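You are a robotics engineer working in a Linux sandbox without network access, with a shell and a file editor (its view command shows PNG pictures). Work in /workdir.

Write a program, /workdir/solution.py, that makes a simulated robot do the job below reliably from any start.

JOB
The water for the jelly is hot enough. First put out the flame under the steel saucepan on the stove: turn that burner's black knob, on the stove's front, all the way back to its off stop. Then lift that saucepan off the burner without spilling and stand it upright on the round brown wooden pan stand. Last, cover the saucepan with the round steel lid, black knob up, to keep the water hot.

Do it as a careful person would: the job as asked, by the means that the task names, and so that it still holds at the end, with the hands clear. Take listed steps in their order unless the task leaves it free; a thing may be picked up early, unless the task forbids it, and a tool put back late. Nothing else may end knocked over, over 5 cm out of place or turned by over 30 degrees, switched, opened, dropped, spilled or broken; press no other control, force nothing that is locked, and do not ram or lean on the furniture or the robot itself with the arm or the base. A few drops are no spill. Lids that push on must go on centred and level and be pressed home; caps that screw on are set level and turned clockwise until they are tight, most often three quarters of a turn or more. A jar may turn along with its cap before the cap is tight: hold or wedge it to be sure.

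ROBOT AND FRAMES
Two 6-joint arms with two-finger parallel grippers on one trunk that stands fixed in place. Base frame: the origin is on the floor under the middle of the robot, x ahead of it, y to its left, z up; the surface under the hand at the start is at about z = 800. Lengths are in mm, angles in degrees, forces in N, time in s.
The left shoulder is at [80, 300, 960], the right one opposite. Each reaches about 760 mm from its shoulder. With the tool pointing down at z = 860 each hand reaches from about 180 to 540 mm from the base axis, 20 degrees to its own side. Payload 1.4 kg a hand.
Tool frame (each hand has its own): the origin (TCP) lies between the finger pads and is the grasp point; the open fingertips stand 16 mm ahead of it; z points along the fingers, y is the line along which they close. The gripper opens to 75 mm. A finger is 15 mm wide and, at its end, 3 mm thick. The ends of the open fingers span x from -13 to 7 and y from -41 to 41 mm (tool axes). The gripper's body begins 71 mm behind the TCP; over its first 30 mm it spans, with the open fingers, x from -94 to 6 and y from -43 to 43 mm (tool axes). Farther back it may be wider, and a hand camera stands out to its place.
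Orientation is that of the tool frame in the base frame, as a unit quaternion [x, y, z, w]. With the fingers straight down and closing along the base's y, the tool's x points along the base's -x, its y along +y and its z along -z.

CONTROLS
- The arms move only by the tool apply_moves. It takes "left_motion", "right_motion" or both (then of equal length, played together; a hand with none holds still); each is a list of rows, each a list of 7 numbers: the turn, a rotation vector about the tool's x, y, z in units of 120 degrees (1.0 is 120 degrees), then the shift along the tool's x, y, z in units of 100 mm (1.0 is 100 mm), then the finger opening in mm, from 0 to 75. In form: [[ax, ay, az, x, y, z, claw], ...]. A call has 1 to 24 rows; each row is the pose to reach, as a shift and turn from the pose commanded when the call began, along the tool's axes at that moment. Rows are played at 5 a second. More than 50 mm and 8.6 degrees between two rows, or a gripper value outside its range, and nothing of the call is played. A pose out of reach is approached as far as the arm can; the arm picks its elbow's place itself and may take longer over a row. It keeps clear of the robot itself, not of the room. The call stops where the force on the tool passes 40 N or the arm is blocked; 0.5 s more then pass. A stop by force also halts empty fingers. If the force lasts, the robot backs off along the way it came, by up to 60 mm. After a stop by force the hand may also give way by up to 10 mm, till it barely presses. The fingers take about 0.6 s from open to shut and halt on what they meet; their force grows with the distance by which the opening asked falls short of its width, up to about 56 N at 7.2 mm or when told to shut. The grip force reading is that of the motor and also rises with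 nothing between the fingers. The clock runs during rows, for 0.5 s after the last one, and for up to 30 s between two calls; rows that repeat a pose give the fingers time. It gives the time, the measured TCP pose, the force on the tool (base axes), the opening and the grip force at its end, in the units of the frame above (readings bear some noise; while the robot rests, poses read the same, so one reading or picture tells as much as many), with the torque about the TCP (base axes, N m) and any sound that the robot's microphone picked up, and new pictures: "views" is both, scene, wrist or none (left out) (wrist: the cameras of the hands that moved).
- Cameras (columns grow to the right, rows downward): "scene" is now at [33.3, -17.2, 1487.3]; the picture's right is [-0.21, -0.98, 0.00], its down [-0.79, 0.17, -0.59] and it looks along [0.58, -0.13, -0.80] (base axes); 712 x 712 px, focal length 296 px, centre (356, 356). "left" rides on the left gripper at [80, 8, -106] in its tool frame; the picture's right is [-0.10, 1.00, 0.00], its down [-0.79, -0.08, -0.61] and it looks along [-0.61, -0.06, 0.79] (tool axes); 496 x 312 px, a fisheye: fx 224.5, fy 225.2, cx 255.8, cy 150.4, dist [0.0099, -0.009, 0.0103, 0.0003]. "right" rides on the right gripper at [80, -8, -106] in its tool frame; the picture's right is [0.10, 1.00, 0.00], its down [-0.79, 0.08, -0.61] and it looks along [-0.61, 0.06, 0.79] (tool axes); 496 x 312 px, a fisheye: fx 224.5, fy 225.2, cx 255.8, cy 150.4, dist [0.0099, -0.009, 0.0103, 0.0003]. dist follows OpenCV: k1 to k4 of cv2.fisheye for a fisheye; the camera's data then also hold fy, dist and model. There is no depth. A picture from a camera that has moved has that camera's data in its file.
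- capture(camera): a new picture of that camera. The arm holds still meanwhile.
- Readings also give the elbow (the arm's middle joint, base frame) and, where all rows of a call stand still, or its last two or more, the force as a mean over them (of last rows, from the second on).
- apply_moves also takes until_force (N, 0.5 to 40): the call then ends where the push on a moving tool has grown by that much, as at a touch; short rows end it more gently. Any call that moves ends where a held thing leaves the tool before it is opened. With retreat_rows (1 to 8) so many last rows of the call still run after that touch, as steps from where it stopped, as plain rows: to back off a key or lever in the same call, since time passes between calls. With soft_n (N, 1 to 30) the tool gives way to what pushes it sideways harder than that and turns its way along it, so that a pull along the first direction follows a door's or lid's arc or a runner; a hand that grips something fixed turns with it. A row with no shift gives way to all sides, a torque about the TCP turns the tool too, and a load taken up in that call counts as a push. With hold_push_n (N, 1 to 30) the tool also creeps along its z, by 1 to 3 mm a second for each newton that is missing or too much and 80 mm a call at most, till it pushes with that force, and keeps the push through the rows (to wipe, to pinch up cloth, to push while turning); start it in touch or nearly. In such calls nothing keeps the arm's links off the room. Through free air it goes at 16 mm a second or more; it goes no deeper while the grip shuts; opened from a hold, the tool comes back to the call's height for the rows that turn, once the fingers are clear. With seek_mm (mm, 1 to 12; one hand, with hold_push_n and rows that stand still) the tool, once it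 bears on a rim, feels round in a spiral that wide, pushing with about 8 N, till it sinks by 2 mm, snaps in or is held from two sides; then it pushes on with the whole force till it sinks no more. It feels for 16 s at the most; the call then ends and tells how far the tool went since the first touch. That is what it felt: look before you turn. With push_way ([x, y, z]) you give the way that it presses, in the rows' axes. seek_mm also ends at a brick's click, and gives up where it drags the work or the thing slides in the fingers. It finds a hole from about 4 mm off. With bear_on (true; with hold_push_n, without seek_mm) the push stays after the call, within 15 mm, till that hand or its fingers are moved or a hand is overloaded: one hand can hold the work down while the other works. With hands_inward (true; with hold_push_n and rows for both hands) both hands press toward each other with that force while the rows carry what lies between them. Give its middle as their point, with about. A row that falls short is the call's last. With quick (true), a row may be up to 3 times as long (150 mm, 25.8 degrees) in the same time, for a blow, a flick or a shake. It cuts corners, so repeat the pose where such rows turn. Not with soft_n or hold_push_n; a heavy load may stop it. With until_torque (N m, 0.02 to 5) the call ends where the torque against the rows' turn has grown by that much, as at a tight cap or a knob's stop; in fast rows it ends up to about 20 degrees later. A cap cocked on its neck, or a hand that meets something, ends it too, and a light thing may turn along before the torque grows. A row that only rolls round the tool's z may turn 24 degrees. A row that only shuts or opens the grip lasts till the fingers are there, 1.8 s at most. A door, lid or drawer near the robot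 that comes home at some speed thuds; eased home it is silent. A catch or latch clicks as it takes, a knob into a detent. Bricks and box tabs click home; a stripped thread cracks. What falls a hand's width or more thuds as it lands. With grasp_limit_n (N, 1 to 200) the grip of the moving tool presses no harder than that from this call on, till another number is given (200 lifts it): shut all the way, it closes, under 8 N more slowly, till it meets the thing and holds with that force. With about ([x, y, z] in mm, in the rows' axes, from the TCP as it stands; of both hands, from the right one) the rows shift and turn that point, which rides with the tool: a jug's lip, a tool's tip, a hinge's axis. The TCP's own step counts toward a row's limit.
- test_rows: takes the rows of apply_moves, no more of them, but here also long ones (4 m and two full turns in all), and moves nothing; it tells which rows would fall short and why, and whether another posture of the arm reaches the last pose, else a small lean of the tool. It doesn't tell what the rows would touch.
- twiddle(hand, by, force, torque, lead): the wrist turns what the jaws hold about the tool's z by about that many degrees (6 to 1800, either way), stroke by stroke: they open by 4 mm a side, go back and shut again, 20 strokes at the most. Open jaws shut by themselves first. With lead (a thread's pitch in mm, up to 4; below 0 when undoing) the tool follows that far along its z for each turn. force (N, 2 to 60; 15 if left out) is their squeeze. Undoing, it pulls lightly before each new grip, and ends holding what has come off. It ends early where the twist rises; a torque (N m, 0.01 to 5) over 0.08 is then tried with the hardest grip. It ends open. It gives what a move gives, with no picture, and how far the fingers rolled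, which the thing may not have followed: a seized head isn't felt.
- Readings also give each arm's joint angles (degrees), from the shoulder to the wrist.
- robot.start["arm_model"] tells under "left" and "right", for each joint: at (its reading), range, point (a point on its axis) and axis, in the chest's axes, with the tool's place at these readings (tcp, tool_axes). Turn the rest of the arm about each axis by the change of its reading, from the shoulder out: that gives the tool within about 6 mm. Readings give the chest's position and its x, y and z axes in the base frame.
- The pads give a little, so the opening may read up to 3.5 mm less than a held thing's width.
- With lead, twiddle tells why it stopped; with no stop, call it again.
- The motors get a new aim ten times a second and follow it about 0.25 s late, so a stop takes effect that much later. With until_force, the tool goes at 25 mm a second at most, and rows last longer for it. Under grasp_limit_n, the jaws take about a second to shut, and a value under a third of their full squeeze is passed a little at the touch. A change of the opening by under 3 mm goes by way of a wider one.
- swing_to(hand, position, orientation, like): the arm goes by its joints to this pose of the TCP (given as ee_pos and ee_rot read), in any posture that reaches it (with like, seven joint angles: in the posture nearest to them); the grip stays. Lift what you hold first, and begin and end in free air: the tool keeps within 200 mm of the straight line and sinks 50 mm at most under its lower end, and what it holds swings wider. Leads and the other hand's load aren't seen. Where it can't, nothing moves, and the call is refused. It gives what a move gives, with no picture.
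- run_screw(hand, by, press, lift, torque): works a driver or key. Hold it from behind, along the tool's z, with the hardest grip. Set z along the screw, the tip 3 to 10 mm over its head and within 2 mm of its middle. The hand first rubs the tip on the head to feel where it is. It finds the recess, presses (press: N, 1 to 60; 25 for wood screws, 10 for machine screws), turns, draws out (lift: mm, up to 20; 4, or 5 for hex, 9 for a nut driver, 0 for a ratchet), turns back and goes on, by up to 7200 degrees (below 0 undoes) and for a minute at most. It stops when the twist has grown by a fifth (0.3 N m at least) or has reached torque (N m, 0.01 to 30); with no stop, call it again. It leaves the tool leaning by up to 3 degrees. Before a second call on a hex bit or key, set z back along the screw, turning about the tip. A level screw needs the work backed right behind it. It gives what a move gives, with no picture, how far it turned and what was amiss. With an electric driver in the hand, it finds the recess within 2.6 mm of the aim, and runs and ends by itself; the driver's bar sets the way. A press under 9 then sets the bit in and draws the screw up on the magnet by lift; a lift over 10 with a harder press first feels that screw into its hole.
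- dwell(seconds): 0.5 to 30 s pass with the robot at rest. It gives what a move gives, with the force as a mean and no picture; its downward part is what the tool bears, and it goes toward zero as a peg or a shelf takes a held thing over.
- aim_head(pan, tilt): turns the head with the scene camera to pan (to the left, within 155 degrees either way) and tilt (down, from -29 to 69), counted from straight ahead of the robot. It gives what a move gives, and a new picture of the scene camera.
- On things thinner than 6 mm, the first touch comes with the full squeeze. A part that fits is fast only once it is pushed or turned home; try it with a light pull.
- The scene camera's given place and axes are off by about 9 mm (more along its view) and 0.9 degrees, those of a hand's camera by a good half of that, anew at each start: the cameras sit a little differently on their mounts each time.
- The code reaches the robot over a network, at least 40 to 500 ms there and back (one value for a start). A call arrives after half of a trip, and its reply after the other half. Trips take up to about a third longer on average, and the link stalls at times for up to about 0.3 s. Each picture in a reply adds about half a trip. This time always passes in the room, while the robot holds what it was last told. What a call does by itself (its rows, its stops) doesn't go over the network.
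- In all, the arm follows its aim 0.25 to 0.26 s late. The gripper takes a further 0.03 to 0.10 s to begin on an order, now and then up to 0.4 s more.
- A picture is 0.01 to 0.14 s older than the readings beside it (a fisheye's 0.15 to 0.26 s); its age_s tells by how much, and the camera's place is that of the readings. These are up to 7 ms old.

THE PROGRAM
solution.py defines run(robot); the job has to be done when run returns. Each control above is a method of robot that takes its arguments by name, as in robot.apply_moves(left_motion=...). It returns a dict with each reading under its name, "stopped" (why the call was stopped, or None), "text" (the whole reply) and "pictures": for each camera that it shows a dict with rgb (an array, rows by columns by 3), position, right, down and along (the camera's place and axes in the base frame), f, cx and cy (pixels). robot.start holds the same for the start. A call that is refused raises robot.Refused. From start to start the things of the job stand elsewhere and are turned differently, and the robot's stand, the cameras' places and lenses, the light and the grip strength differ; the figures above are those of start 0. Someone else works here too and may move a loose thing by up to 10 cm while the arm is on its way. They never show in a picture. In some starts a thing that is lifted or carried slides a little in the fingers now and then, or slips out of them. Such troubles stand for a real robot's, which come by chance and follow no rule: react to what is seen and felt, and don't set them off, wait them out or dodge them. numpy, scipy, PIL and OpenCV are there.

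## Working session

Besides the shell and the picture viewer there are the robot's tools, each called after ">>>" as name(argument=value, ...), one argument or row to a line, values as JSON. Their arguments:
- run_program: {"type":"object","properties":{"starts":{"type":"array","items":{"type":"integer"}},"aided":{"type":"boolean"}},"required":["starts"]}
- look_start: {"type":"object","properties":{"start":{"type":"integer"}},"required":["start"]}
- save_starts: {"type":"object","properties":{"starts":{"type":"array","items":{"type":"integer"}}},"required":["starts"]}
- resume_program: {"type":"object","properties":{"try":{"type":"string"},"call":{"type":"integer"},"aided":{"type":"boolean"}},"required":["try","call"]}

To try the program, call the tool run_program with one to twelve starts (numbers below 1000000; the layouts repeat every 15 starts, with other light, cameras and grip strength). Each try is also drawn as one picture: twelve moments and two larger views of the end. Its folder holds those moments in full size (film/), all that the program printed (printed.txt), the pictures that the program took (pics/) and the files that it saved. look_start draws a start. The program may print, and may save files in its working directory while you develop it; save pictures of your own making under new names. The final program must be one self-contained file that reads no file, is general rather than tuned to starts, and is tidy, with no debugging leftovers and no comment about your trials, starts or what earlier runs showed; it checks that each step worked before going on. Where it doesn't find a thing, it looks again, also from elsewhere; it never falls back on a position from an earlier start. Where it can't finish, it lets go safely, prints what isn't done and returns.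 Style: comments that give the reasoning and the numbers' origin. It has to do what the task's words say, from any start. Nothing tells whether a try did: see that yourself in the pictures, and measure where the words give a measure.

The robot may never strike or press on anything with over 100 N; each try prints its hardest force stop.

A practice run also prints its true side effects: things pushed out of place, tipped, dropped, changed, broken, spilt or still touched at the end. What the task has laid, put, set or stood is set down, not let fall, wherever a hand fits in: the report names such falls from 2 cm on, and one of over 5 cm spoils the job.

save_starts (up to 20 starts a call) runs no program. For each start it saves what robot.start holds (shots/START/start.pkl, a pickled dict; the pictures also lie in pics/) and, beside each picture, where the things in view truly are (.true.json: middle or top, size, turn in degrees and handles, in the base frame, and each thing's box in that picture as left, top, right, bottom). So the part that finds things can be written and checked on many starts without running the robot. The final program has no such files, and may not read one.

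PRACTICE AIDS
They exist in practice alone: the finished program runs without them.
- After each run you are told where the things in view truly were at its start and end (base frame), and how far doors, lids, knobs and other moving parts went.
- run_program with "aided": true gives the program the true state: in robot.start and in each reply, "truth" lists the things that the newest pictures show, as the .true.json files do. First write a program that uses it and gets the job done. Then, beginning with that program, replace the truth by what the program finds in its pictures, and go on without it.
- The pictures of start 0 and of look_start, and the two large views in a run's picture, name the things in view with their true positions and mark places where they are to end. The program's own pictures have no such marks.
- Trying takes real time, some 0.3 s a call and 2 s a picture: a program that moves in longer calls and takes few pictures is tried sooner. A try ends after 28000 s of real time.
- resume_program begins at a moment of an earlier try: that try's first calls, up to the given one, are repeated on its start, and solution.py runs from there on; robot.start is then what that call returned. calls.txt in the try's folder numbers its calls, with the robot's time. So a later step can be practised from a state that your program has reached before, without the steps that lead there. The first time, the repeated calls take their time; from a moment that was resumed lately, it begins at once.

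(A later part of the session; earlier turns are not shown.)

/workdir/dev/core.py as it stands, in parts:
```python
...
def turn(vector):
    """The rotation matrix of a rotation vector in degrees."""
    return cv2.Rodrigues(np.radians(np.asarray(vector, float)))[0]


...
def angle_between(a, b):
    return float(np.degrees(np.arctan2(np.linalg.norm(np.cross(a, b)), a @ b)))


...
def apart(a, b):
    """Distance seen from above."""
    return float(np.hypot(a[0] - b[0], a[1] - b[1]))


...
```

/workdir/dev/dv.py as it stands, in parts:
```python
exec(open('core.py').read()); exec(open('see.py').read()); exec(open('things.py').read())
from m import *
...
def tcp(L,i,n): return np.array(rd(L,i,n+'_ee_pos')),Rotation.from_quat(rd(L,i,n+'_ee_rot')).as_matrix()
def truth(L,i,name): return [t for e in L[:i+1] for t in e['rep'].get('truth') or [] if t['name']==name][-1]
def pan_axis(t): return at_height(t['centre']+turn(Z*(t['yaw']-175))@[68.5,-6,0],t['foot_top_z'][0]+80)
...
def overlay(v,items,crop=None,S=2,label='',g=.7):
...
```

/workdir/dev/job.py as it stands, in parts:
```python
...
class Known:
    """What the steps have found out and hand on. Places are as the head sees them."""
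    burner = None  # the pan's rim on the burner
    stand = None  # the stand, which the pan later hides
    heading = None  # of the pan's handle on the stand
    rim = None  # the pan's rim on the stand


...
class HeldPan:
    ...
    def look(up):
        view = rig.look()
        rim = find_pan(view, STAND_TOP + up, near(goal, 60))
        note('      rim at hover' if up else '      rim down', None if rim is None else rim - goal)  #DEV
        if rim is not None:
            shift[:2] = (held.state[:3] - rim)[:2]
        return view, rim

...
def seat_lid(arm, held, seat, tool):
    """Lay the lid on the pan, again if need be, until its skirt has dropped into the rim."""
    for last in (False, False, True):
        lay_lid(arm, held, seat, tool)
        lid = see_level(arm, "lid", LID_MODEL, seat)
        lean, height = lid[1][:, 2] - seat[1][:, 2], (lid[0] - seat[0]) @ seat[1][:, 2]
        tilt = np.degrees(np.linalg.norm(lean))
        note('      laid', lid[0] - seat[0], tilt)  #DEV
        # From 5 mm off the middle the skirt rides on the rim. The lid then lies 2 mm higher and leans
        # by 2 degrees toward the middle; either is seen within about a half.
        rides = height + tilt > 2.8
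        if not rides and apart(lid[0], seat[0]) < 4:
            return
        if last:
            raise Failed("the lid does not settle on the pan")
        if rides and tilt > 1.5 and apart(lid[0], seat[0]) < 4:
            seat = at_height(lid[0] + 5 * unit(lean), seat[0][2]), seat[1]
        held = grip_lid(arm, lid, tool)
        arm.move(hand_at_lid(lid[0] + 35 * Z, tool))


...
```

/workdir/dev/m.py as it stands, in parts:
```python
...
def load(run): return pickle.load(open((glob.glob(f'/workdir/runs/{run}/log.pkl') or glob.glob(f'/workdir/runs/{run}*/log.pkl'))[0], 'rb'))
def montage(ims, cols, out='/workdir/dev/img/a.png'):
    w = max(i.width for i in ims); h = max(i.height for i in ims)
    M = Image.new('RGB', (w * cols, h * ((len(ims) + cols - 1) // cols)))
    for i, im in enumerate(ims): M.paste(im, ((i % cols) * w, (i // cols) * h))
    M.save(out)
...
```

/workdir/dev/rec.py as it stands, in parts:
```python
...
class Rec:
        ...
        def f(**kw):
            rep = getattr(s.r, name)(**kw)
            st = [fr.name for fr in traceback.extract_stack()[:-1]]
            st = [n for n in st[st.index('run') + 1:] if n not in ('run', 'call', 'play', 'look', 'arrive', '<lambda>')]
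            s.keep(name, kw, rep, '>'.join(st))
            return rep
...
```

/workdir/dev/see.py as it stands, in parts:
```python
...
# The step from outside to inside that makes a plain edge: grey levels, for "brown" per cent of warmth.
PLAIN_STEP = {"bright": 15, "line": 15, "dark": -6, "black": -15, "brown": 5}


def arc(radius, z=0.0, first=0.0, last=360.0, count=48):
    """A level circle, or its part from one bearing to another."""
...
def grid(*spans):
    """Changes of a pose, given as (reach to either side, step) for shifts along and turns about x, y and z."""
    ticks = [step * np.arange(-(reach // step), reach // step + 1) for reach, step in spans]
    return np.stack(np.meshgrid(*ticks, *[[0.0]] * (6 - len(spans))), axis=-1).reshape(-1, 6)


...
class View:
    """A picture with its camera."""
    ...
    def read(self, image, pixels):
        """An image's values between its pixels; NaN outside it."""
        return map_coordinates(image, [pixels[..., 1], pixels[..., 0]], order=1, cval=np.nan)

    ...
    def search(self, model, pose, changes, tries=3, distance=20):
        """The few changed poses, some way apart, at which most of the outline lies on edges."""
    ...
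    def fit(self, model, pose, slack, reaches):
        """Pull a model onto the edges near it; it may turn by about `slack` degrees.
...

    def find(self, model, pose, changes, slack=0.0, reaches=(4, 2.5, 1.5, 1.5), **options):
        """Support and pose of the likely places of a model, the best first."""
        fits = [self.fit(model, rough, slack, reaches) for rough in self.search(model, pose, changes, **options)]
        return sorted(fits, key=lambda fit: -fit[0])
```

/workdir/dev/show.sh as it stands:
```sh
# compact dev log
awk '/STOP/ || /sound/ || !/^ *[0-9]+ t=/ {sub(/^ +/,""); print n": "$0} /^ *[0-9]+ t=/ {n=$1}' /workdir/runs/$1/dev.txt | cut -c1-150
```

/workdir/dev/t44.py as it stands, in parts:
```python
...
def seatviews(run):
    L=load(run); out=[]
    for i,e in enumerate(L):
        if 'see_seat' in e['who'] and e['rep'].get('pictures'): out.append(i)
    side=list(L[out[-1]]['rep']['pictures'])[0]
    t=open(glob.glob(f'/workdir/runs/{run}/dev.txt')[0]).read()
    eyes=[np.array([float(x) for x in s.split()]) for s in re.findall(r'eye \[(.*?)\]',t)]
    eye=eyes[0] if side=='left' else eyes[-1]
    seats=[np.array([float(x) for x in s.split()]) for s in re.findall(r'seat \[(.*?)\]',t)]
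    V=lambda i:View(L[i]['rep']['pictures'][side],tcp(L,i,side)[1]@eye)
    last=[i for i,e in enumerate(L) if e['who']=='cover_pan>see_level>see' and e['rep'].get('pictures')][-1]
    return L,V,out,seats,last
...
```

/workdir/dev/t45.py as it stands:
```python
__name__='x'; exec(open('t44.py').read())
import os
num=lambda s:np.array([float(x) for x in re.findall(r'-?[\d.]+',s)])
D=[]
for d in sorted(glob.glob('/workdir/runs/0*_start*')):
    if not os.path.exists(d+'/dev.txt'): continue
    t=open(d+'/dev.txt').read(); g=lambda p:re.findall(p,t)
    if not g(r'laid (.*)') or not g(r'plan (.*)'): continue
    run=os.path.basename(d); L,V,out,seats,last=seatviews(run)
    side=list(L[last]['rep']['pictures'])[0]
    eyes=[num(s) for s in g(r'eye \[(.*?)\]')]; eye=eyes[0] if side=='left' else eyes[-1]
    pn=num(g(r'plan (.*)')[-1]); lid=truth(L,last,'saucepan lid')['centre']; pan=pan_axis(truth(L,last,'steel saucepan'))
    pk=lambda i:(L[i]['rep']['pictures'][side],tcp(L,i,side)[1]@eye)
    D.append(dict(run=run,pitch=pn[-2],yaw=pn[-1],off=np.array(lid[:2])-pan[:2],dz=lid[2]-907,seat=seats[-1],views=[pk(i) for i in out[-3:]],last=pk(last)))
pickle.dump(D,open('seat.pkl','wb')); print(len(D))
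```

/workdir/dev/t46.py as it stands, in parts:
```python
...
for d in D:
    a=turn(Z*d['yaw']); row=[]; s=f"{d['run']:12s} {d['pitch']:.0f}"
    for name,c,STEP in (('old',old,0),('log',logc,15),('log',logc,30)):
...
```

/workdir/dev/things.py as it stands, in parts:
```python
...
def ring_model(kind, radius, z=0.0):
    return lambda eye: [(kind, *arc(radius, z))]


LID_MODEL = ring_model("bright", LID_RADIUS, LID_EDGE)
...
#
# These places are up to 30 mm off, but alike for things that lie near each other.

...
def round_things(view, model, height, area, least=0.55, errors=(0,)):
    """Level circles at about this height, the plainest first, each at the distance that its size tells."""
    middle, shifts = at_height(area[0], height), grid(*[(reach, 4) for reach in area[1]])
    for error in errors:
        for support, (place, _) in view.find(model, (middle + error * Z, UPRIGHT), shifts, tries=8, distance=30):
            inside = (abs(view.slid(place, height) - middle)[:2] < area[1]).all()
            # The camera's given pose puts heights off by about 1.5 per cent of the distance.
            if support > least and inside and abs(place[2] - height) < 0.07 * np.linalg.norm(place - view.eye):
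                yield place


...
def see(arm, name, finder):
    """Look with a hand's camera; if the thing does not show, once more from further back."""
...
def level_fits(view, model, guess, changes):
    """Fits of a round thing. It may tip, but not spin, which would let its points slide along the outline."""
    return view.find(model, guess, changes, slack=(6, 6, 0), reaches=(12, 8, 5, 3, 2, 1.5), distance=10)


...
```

```bash
cd /workdir/dev; sh show.sh 023_start51 | sed -n '/rim at end/,$p' | grep -v "TRUE pan\|seat" | cut -c1-110 | head -70; echo; sh show.sh 023_start54 | sed -n '/plan/,$p' | grep -E "plan|MISHAP|aside|turn by|TRUE saucepan lid|fit \[0.[0-5]" | cut -c1-90 | head -20
```

```text
75: rim at end [-1.1  0.7 80. ]
75: TRUE wooden pan stand [368.0, 200.0, 806.0] 0 [800.0, 813.0]
77: plan 13 right [(45, 22), (45, 57)]
79: fit [0.82, 0.82, 0.81]
82: fit [0.63, 0.63, 0.63]
85: fit [0.75, 0.75, 0.7]
89: fit [0.79, 0.79, 0.79]
91: fit [0.9, 0.9, 0.9]
94: fit [0.9, 0.88, 0.86]
96: fit [0.91, 0.91, 0.91]
96: lid in tool [-2.8 -1.9  5.6] [ 0.5 -2.7 56.9]
96: TRUE saucepan lid [427.0, -129.0, 816.0] 0 [800.0, 833.0]
99: fit [0.9, 0.62, 0.56]
100: pan meanwhile [0. 0. 0.]
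102: fit [0.71, 0.46, 0.43]
102: held [-2.7 -0.2  4.6] 2.9929484989599757
102: TRUE saucepan lid [368.0, 196.0, 983.0] 0 [966.0, 1000.0]
105: fit [0.71, 0.71, 0.71]
105: held [-2.3 -0.   4.6] 2.85279284669907
105: TRUE saucepan lid [366.0, 200.0, 941.0] 0 [924.0, 958.0]
111: TRUE saucepan lid [369.0, 203.0, 908.0] 0 [890.0, 925.0]
112: TRUE saucepan lid [369.0, 203.0, 907.0] 0 [891.0, 924.0]
113: fit [0.58, 0.58, 0.5]
113: laid [ 4.6 -6.7  5.3] 1.9471573306951295
117: MISHAP the fingers have missed the lid's knob
121: plan 20 left [(55, -18), (55, 20)]
121: plan 20 left [(55, 20), (55, -19)]
121: aside [393.2 420.  828. ]
123: fit [0.94, 0.87, 0.87]
127: fit [0.96, 0.96, 0.96]
131: fit [0.9, 0.9, 0.9]
135: fit [0.82, 0.82, 0.82]
135: lid in tool [-0.2  1.3  6.5] [-4.2 -0.4 56.8]
135: TRUE saucepan lid [372.0, 202.0, 907.0] 0 [891.0, 924.0]
138: fit [0.82, 0.82, 0.82]
140: fit [0.89, 0.89, 0.51]
140: held [-2.6  0.8  7. ] 3.5440157481652492
140: TRUE saucepan lid [378.0, 418.0, 849.0] 1 [831.0, 867.0]
143: fit [0.9, 0.88, 0.88]
143: held [-2.1  0.7  7.6] 3.612114970518638
143: TRUE saucepan lid [374.0, 420.0, 849.0] 4 [827.0, 872.0]
149: TRUE saucepan lid [378.0, 422.0, 817.0] 1 [799.0, 835.0]
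150: TRUE saucepan lid [378.0, 421.0, 816.0] 0 [800.0, 833.0]
154: plan 20 left [(55, 18), (55, -19)]
156: fit [0.84, 0.84, 0.84]
159: fit [0.85, 0.85, 0.85]
161: fit [0.98, 0.98, 0.97]
165: fit [1.0, 1.0, 1.0]
167: fit [0.22, 0.2, 0.18]
169: fit [0.19, 0.18, 0.17]
169: MISHAP the left hand does not see the lid
175: plan 20 left [(55, 9), (55, -19)]
177: fit [0.87, 0.86, 0.86]
180: fit [0.84, 0.84, 0.84]
182: fit [0.98, 0.97, 0.97]
186: fit [0.94, 0.94, 0.94]
189: fit [1.0, 1.0, 1.0]
193: fit [0.96, 0.96, 0.96]
196: fit [0.89, 0.89, 0.89]
196: lid in tool [-1.9 -1.7  5.7] [-3.6 -1.4 56.9]
196: TRUE saucepan lid [431.0, 371.0, 816.0] 0 [800.0, 833.0]
199: fit [0.76, 0.54, 0.52]
200: pan meanwhile [-0.1 -0.2  0. ]
202: fit [0.83, 0.83, 0.61]
202: held [-0.9 -0.3  5.8] 3.8902789747290085
202: TRUE saucepan lid [370.0, 203.0, 984.0] 1 [966.0, 1003.0]
206: fit [0.83, 0.53, 0.44]
206: held [-0.9  0.   6.1] 3.9044265813221775
206: TRUE saucepan lid [367.0, 201.0, 940.0] 1 [923.0, 958.0]
211: TRUE saucepan lid [367.0, 203.0, 908.0] 1 [891.0, 926.0]

47: plan -9 left [(40, -18), (40, -14)]
47: plan 20 right [(55, 42), (55, -6)]
47: plan -100 left [(55, -59), (55, -14)]
47: plan 20 left [(55, -38), (55, 16)]
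47: plan 20 left [(55, 16), (55, -14)]
47: aside [400.7 400.  828. ]
52: fit [0.19, 0.18, 0.15]
54: fit [0.15, 0.13, 0.12]
54: MISHAP the left hand does not see the lid
60: plan -57 left [(70, -72), (70, -14)]
60: plan 20 right [(55, 36), (55, -6)]
60: plan -100 left [(55, -59), (55, -14)]
60: plan 20 left [(55, -32), (55, 15)]
60: plan 20 left [(55, 15), (55, -14)]
60: aside [440.7 400.  828. ]
72: TRUE saucepan lid [498.0, 14.0, 816.0] 0 [800.0, 833.0]
77: TRUE saucepan lid [431.0, 388.0, 860.0] 0 [843.0, 877.0]
79: TRUE saucepan lid [435.0, 393.0, 852.0] 1 [834.0, 869.0]
84: TRUE saucepan lid [434.0, 394.0, 817.0] 1 [800.0, 835.0]
85: TRUE saucepan lid [433.0, 394.0, 816.0] 0 [800.0, 833.0]
```

```bash
cd /workdir/dev; cat > t54.py <<'E'
__name__='x'; exec(open('t44.py').read())
L=load('023_start51'); eye=np.array([float(x) for x in re.findall(r'eye \[(.*?)\]',open('../runs/023_start51/dev.txt').read())[1].split()])
V=lambda i:View(L[i]['rep']['pictures']['right'],tcp(L,i,'right')[1]@eye)
seat=np.array([float(x) for x in re.findall(r'seat \[(.*?)\]',open('../runs/023_start51/dev.txt').read())[1].split()])
G=grid((16,16/12),(16,16/12),(8,2)); ims=[]
for i,m,g in ((85,rim_model,seat),(113,LID_MODEL,seat+28*Z)):
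    v=V(i); f=level_fits(v,m,(g,UPRIGHT),G); print([(round(s,2),p[0]-g,p[1][:,2]*57) for s,p in f])
    ims.append(overlay(v,[(m,f[0][1])],(100,0,420,170),2.6,str(i),g=.8))
montage(ims,2)
E
rm -f img/a.png; python3 t54.py
```

```text
[(0.75, array([-0. ,  0.1,  0. ]), array([ 2.6, -2.9, 56.9])), (0.72, array([ 0.1,  0.7, -0.4]), array([ 2.6, -3.1, 56.9])), (0.57, array([-8.4, -4.3,  0.9]), array([ 0.2, -3.2, 56.9]))]
[(0.58, array([ 4.4, -9.3,  5.3]), array([ 2.6, -1.2, 56.9])), (0.56, array([ 2.3, -4.3,  5.5]), array([ 1.5, -0.5, 57. ])), (0.45, array([-8.8, -4.2,  7.1]), array([ 0.1,  0.6, 57. ]))]
```

View /workdir/dev/img/a.png

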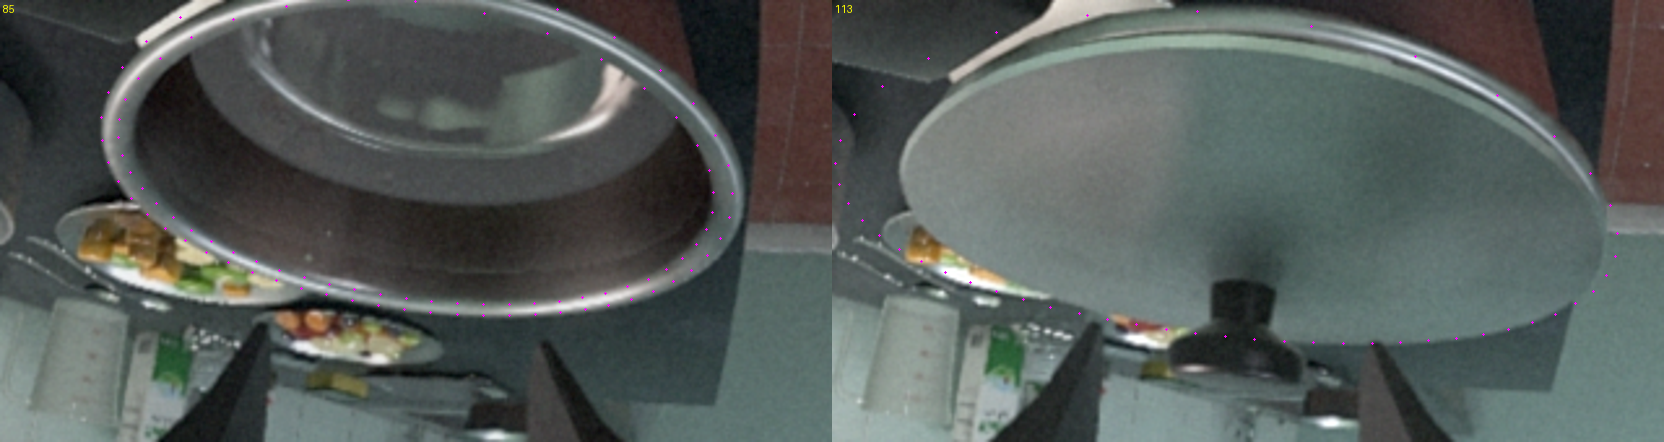

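```bash
cd /workdir/dev; cp see.py see_v3.py; python3 - <<'E'
s=open('see.py').read()
def rep(a,b):
    global s
    assert s.count(a)==1,(s.count(a),a)
    s=s.replace(a,b)
rep('''    def find(self, model, pose, changes, slack=0.0, reaches=(4, 2.5, 1.5, 1.5), **options):
        """Support and pose of the likely places of a model, the best first."""
        fits = [self.fit(model, rough, slack, reaches) for rough in self.search(model, pose, changes, **options)]
''','''    def find(self, model, pose, changes, slack=0.0, pulls=(SHORT_PULL,), **options):
        """Support and pose of the likely places of a model, the best first."""
        fits = [self.fit(model, rough, slack, reaches)
                for rough in self.search(model, pose, changes, **options) for reaches in pulls]
''')
rep('''"brown": 5}
''','''"brown": 5}
# How many pixels a fit reaches for an edge, round by round. A long pull may catch a neighbour's stronger edge.
SHORT_PULL, LONG_PULL = (4, 2.5, 1.5, 1.5), (12, 8, 5, 3, 2, 1.5)
''')
open('see.py','w').write(s)
s=open('things.py').read()
rep("reaches=(12, 8, 5, 3, 2, 1.5), distance=10)","pulls=(SHORT_PULL, LONG_PULL), distance=10)")
open('things.py','w').write(s)
E
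sed -i 's/lid=truth(L,last/ver=int(run[:3]); lid=truth(L,last/' t45.py; python3 t45.py; python3 t54.py
cat > t55.py <<'E'
exec(open('dv.py').read()); note=lambda *a:None
D=pickle.load(open('seat.pkl','rb')); G=grid((16,16/12),(16,16/12),(8,2)); res=[]
for d in D:
    a=turn(Z*d['yaw']); row=[]; s=f"{d['run']:12s} {d['pitch']:.0f}"
    for pulls in ((LONG_PULL,),(SHORT_PULL,LONG_PULL)):
        lf=lambda v,m,g:View(*v).find(m,g,G,slack=(6,6,0),pulls=pulls,distance=10)[0]
        g=d['seat']+[3,-2,2],UPRIGHT
        s0,g=lf(d['views'][1],rim_model,g); s1,p=lf(d['views'][2],rim_model,g)
        sl,lid=lf(d['last'],LID_MODEL,(p[0]+28*p[1][:,2],p[1]))
        e=(p[0]+28*p[1][:,2]-lid[0]+np.r_[d['off'],d['dz']])@a; t=angle_between(lid[1][:,2],p[1][:,2])
        row.append(np.r_[e,t]); s+=f" {s0:.2f} {s1:.2f} {sl:.2f} {e} t{t:.1f} |"
    res.append(row)
    if abs(row[0]-row[1]).max()>1 or abs(row[1][[0,2]]).max()>3 or row[1][3]>1.3: print(s,flush=True)
res=np.array(res); print(res.mean(0),res.std(0))
E
python3 t55.py
```

```text
[(0.75, array([-0. ,  0.1,  0. ]), array([ 2.6, -2.9, 56.9])), (0.72, array([ 0.1,  0.7, -0.4]), array([ 2.6, -3.1, 56.9])), (0.63, array([-2.3,  5.5,  0.1]), array([ 1.7, -1.5, 57. ])), (0.6, array([-1.7, -1.6,  3.8]), array([ 1.8, -0.2, 57. ])), (0.57, array([-8.4, -4.3,  0.9]), array([ 0.2, -3.2, 56.9])), (0.49, array([-12.3,  -5.3,   2.1]), array([-0.4, -2.4, 56.9]))]
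[(0.58, array([ 4.4, -9.3,  5.3]), array([ 2.6, -1.2, 56.9])), (0.56, array([ 2.3, -4.3,  5.5]), array([ 1.5, -0.5, 57. ])), (0.49, array([ 1.5, -8.5,  6.9]), array([ 0., -1., 57.])), (0.45, array([-8.8, -4.2,  7.1]), array([ 0.1,  0.6, 57. ])), (0.41, array([-8.3, -2.1,  5. ]), array([ 0.1, -0.6, 57. ])), (0.4, array([ 6.4, -2.1,  2.3]), array([ 0.3,  0.1, 57. ]))]
019_start21  50 0.80 0.93 0.81 [ 3.1 -0.6  0.9] t0.9 | 0.80 0.94 0.81 [ 3.  -0.5  0.9] t0.9 |
020_start28  40 0.75 0.72 0.85 [ 6.2  0.6 -0.6] t2.6 | 0.75 0.72 0.85 [ 6.2  0.6 -0.6] t2.6 |
020_start30  45 0.78 0.88 0.79 [ 2.7 -4.6 -0.7] t1.5 | 0.79 0.88 0.83 [ 2.7 -4.6 -0.7] t1.5 |
[[ 0.8 -0.9 -0.1  0.8]
 [ 0.8 -0.9 -0.1  0.8]] [[1.6 1.6 0.4 0.5]
 [1.6 1.6 0.4 0.5]]Traceback (most recent call last):
  File "/workdir/dev/t45.py", line 9, in <module>
    run=os.path.basename(d); L,V,out,seats,last=seatviews(run)
                                                ~~~~~~~~~^^^^^
  File "<string>", line 13, in seatviews
IndexError: list index out of range
```

```bash
cd /workdir/dev; python3 - <<'E'
s=open('t44.py').read()
s=s.replace("last=[i for i,e in enumerate(L) if e['who']=='cover_pan>see_level>see' and e['rep'].get('pictures')][-1]","last=[i for i,e in enumerate(L) if e['who'] in ('cover_pan>see_level>see','cover_pan>seat_lid>see_level>see') and e['rep'].get('pictures')][-1]")
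open('t44.py','w').write(s)
s=open('t54.py').read()
s=s[:s.index('G=grid')]+'''G=grid((16,16/12),(16,16/12),(8,2)); ims=[]
seatp=level_fits(V(85),rim_model,(seat,UPRIGHT),G)[0][1]; g=seatp[0]+28*seatp[1][:,2],seatp[1]; v=V(113)
sh=lambda f:[(round(s,2),p[0]-g[0],(p[1][:,2]-g[1][:,2])[:2]*57) for s,p in f]
print(sh(level_fits(v,LID_MODEL,g,G))); f=[v.fit(LID_MODEL,g,(6,6,0),r) for r in (SHORT_PULL,LONG_PULL)]; print(sh(f))
print([p[0]-g[0] for p in v.search(LID_MODEL,g,G,6,5)])
montage([overlay(v,[(LID_MODEL,p)],(100,0,420,170),2.6,g=.8) for p in (g,f[0][1])],2)
'''
open('t54.py','w').write(s)
E
rm -f img/a.png; python3 t54.py; python3 t45.py
```

```text
[(0.67, array([3.5, 3.4, 1.2]), array([-0.2,  0.2])), (0.66, array([1.6, 2.9, 1.8]), array([-0.4,  0.6])), (0.59, array([ 2.7, -7.2,  5.6]), array([0.1, 2.2])), (0.51, array([ 5.3, -7.9,  5.3]), array([0.3, 1.7])), (0.5, array([  4.6, -12.6,   6.2]), array([0.4, 1.8])), (0.41, array([  2.7, -14.9,   5.6]), array([0.2, 0.8]))]
[(0.61, array([1.3, 0.7, 0.9]), array([-0.7, -0.6])), (0.65, array([1.7, 2.6, 1.2]), array([-0.8, -0.1]))]
[array([2.8, 2.6, 2. ]), array([  2.9, -14.9,   5.1]), array([-2.7,  4. ,  0.3]), array([ 4.2, -6.9,  3.5]), array([  8.3, -10.9,   5.1]), array([8.1, 5.2, 1.9])]
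46
```

View /workdir/dev/img/a.png

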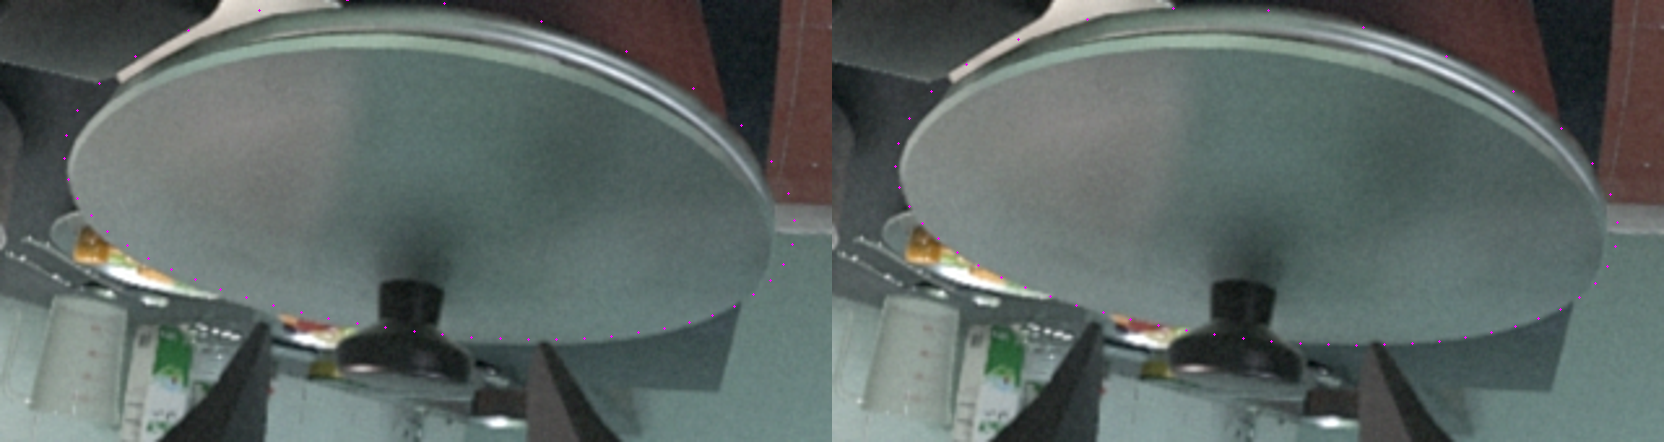

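```bash
cd /workdir/dev; cat > t56.py <<'E'
exec(open('dv.py').read()); note=lambda *a:None
D=pickle.load(open('seat.pkl','rb')); G=grid((16,16/12),(16,16/12),(8,2)); res=[]
old=View.contrast
def c2(self,kind,pixels,normals):
    if kind!='steel': return old(self,kind,pixels,normals)
    c=old(self,'bright',pixels,normals); return np.maximum(c,-W*c)
View.contrast=c2
L51=load('023_start51')
D.append(None)
for d in D:
    if d is None:
        import re
        t=open('../runs/023_start51/dev.txt').read(); eye=np.array([float(x) for x in re.findall(r'eye \[(.*?)\]',t)[1].split()]); pk=lambda i:(L51[i]['rep']['pictures']['right'],tcp(L51,i,'right')[1]@eye)
        d=dict(run='51a',pitch=45,yaw=57,seat=np.array([float(x) for x in re.findall(r'seat \[(.*?)\]',t)[1].split()]),views=[0,0,pk(85)],last=pk(113),off=np.array([369,203])-pan_axis(truth(L51,113,'steel saucepan'))[:2],dz=0)
    a=turn(Z*d['yaw']); row=[]; s=f"{d['run']:12s} {d['pitch']:.0f}"
    s1,p=level_fits(View(*d['views'][2]),rim_model,(d['seat'],UPRIGHT),G)[0]; v=View(*d['last'])
    for kind,W in (('bright',0),('steel',0),('steel',.5),('steel',1)):
        f=level_fits(v,ring_model(kind,78,-26),(p[0]+28*p[1][:,2],p[1]),G); sl,lid=f[0]
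        other=max([x for x,q in f if np.linalg.norm(q[0]-lid[0])>5],default=0)
        e=(p[0]+28*p[1][:,2]-lid[0]+np.r_[d['off'],d['dz']])@a; t=angle_between(lid[1][:,2],p[1][:,2])
        row.append(np.r_[e,t,100*sl,100*other]); s+=f" {sl:.2f}/{other:.2f} {e.round().astype(int)} t{t:.1f}|"
    res.append(row); r=np.array(row)
    if np.ptp(r[:,:4],axis=0).max()>1.5 or r[0,4]<72: print(s,flush=True)
res=np.array(res); print(res.mean(0)); print(res.std(0))
E
python3 t56.py
```

```text
016_start10  45 0.69/0.44 [1 0 0] t0.5| 0.69/0.45 [1 0 0] t0.5| 0.75/0.54 [1 0 0] t0.5| 0.76/0.58 [ 1  0 -1] t0.5|
019_start22  55 0.71/0.49 [ 0 -2  1] t0.9| 0.71/0.49 [ 0 -2  1] t0.9| 0.74/0.50 [ 0 -2  1] t0.9| 0.76/0.52 [ 0 -2  1] t0.8|
51a          45 0.67/0.59 [ 1 -1 -1] t0.3| 0.67/0.59 [ 1 -1 -1] t0.3| 0.73/0.63 [ 2 -3 -2] t0.8| 0.78/0.68 [ 0  0 -1] t0.4|
[[ 0.4 -0.9 -0.2  0.7 84.2 43.2]
 [ 0.4 -0.9 -0.2  0.7 84.  50.3]
 [ 0.4 -0.9 -0.2  0.7 86.7 55. ]
 [ 0.5 -0.9 -0.2  0.6 87.8 62.9]]
[[ 0.9  1.5  0.5  0.4  6.9 21.7]
 [ 0.9  1.5  0.4  0.4  6.9 16. ]
 [ 1.   1.5  0.5  0.4  6.  17.5]
 [ 0.9  1.5  0.5  0.5  5.8  5.4]]
```

```bash
cd /workdir/dev; python3 t55.py; python3 - <<'E'
import re,glob,numpy as np
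r=[]
for f in glob.glob('/workdir/runs/02[123]_*/dev.txt'):
    for m in re.findall(r'laid \[(.*?)\] ([\d.]+)',open(f).read()):
        v=np.array(m[0].split(),float); r.append((round(np.hypot(*v[:2]),1),v[2],round(float(m[1]),1),round(v[2]+float(m[1]),1)))
print(np.sort(np.array(r),axis=0).T)
E
```

```text
019_start21  50 0.80 0.93 0.81 [ 3.1 -0.6  0.9] t0.9 | 0.80 0.94 0.81 [ 3.  -0.5  0.9] t0.9 |
020_start28  40 0.75 0.72 0.85 [ 6.2  0.6 -0.6] t2.6 | 0.75 0.72 0.85 [ 6.2  0.6 -0.6] t2.6 |
020_start30  45 0.78 0.88 0.79 [ 2.7 -4.6 -0.7] t1.5 | 0.79 0.88 0.83 [ 2.7 -4.6 -0.7] t1.5 |
[[ 0.5 -0.9 -0.2  0.7]
 [ 0.5 -0.9 -0.2  0.7]] [[1.2 1.5 0.4 0.4]
 [1.2 1.5 0.4 0.4]]
[[ 0.3  0.3  0.4  0.5  0.5  0.6  0.8  0.8  0.8  0.8  0.9  0.9  0.9  1.
   1.   1.1  1.2  1.4  1.5  2.3  2.3  2.6  2.7  2.7  3.8  8.1]
 [-0.7 -0.4 -0.3 -0.1 -0.1  0.1  0.1  0.1  0.1  0.1  0.2  0.3  0.3  0.4
   0.4  0.5  0.6  0.6  0.6  0.6  0.7  0.7  0.8  0.8  1.5  5.3]
 [ 0.2  0.2  0.4  0.4  0.4  0.5  0.5  0.5  0.5  0.5  0.6  0.6  0.6  0.6
   0.6  0.7  0.7  0.7  0.7  0.8  0.8  0.8  0.8  1.   1.3  1.9]
 [ 0.1  0.2  0.4  0.5  0.5  0.5  0.6  0.7  0.7  0.8  0.8  0.8  0.8  0.9
   0.9  0.9  1.1  1.1  1.3  1.3  1.4  1.4  1.4  1.4  2.8  7.2]]
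```

```bash
cd /workdir/dev; python3 - <<'E'
def edit(name,*pairs):
    s=open(name).read()
    for a,b in pairs:
        assert s.count(a)==1,(name,s.count(a),a)
        s=s.replace(a,b)
    open(name,'w').write(s)
edit('job.py',
('''        # From 5 mm off the middle the skirt rides on the rim. The lid then lies 2 mm higher and leans
        # by 2 degrees toward the middle; either is seen within about a half.
        rides = height + tilt > 2.8
        if not rides and apart(lid[0], seat[0]) < 4:
            return
''','''        # From 5 mm off the middle the skirt rides on the rim. The lid then lies 2 mm higher and leans
        # by 2 degrees toward the middle, while the camera is good for about half a unit of either.
        rides = height + tilt > 2.8
        if not rides and apart(lid[0], seat[0]) < 6:
            return
'''),
('''        if rides and tilt > 1.5 and apart(lid[0], seat[0]) < 4:
''','''        if tilt > 1.5 and apart(lid[0], seat[0]) < 4:  # it lies where it was meant to, so the aim is wrong
'''),
("    rim = None  # the pan's rim on the stand","    rim = None  # the pan's rim, where it last stood"),
("    burner = None  # the pan's rim on the burner","    burner = None  # the pan's rim while on the burner"))
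edit('things.py',
("            # The camera's given pose puts heights off by about 1.5 per cent of the distance.\n",
 "            # The camera's error of 0.9 degrees puts a height off by 1.6 per cent of the distance; allow 7.\n"),
("# These places are up to 30 mm off, but alike for things that lie near each other.",
 "# The camera's errors put these places off by up to 30 mm, but alike for things that lie near each other."))
E
cat > head.txt <<'E'
"""Put out the flame, stand the saucepan on its wooden stand and cover it with its lid.

The head's camera finds the things roughly and checks the results. The arm's readings are some
millimetres and degrees off, so each grip is then guided by the hand's own camera, which shares
these errors. After a mishap the arms withdraw, and the step is done again from a fresh look.

Lengths are in mm and angles in degrees; places are in the base frame unless said otherwise.
"""

E
cat > final.sh <<'E'
cat head.txt core.py see.py things.py job.py | grep -v '#DEV$' > ../solution.py
E
sh final.sh; cd ..; wc solution.py; python3 -m pyflakes solution.py 2>&1 | head; python3 -m pycodestyle --max-line-length=120 solution.py 2>&1 | head; python3 - <<'E'
import ast,re,collections
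s=open('/workdir/solution.py').read(); t=ast.parse(s)
names=collections.Counter([n.id for n in ast.walk(t) if isinstance(n,ast.Name) and isinstance(n.ctx,ast.Load)]+[n.attr for n in ast.walk(t) if isinstance(n,ast.Attribute) and isinstance(n.ctx,ast.Load)])
for n in ast.walk(t):
    if isinstance(n,(ast.FunctionDef,ast.ClassDef)) and not names[n.name] and not n.name.startswith('__'): print('unused def',n.name)
    if isinstance(n,ast.Attribute) and isinstance(n.ctx,ast.Store) and not names[n.attr]: print('unused attr',n.attr)
    if isinstance(n,ast.FunctionDef):
        loads={m.id for m in ast.walk(n) if isinstance(m,ast.Name) and isinstance(m.ctx,ast.Load)}
        for m in ast.walk(n):
            if isinstance(m,ast.Name) and isinstance(m.ctx,ast.Store) and m.id not in loads and m.id!='_': print('unused local',n.name,m.id)
        for a in n.args.args:
            if a.arg not in loads and a.arg!='self': print('unused arg',n.name,a.arg)
for n in t.body:
    if isinstance(n,ast.Assign):
        for m in ast.walk(n):
            if isinstance(m,ast.Name) and isinstance(m.ctx,ast.Store) and not names[m.id]: print('unused const',m.id)
print([ (i+1,len(l)) for i,l in enumerate(s.split('\n')) if len(l)>120 or l!=l.rstrip()]); print(re.findall(r'.*\b(?:note|tp|TRUTH|truth|open)\(.*',s)); print('\n\n\n\n' in s)
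E
```

```text
 1210  7636 57547 solution.py
python3.13: No module named pyflakes
python3.13: No module named pycodestyle
unused arg get_ready known
unused def run
[]
[]
False
```

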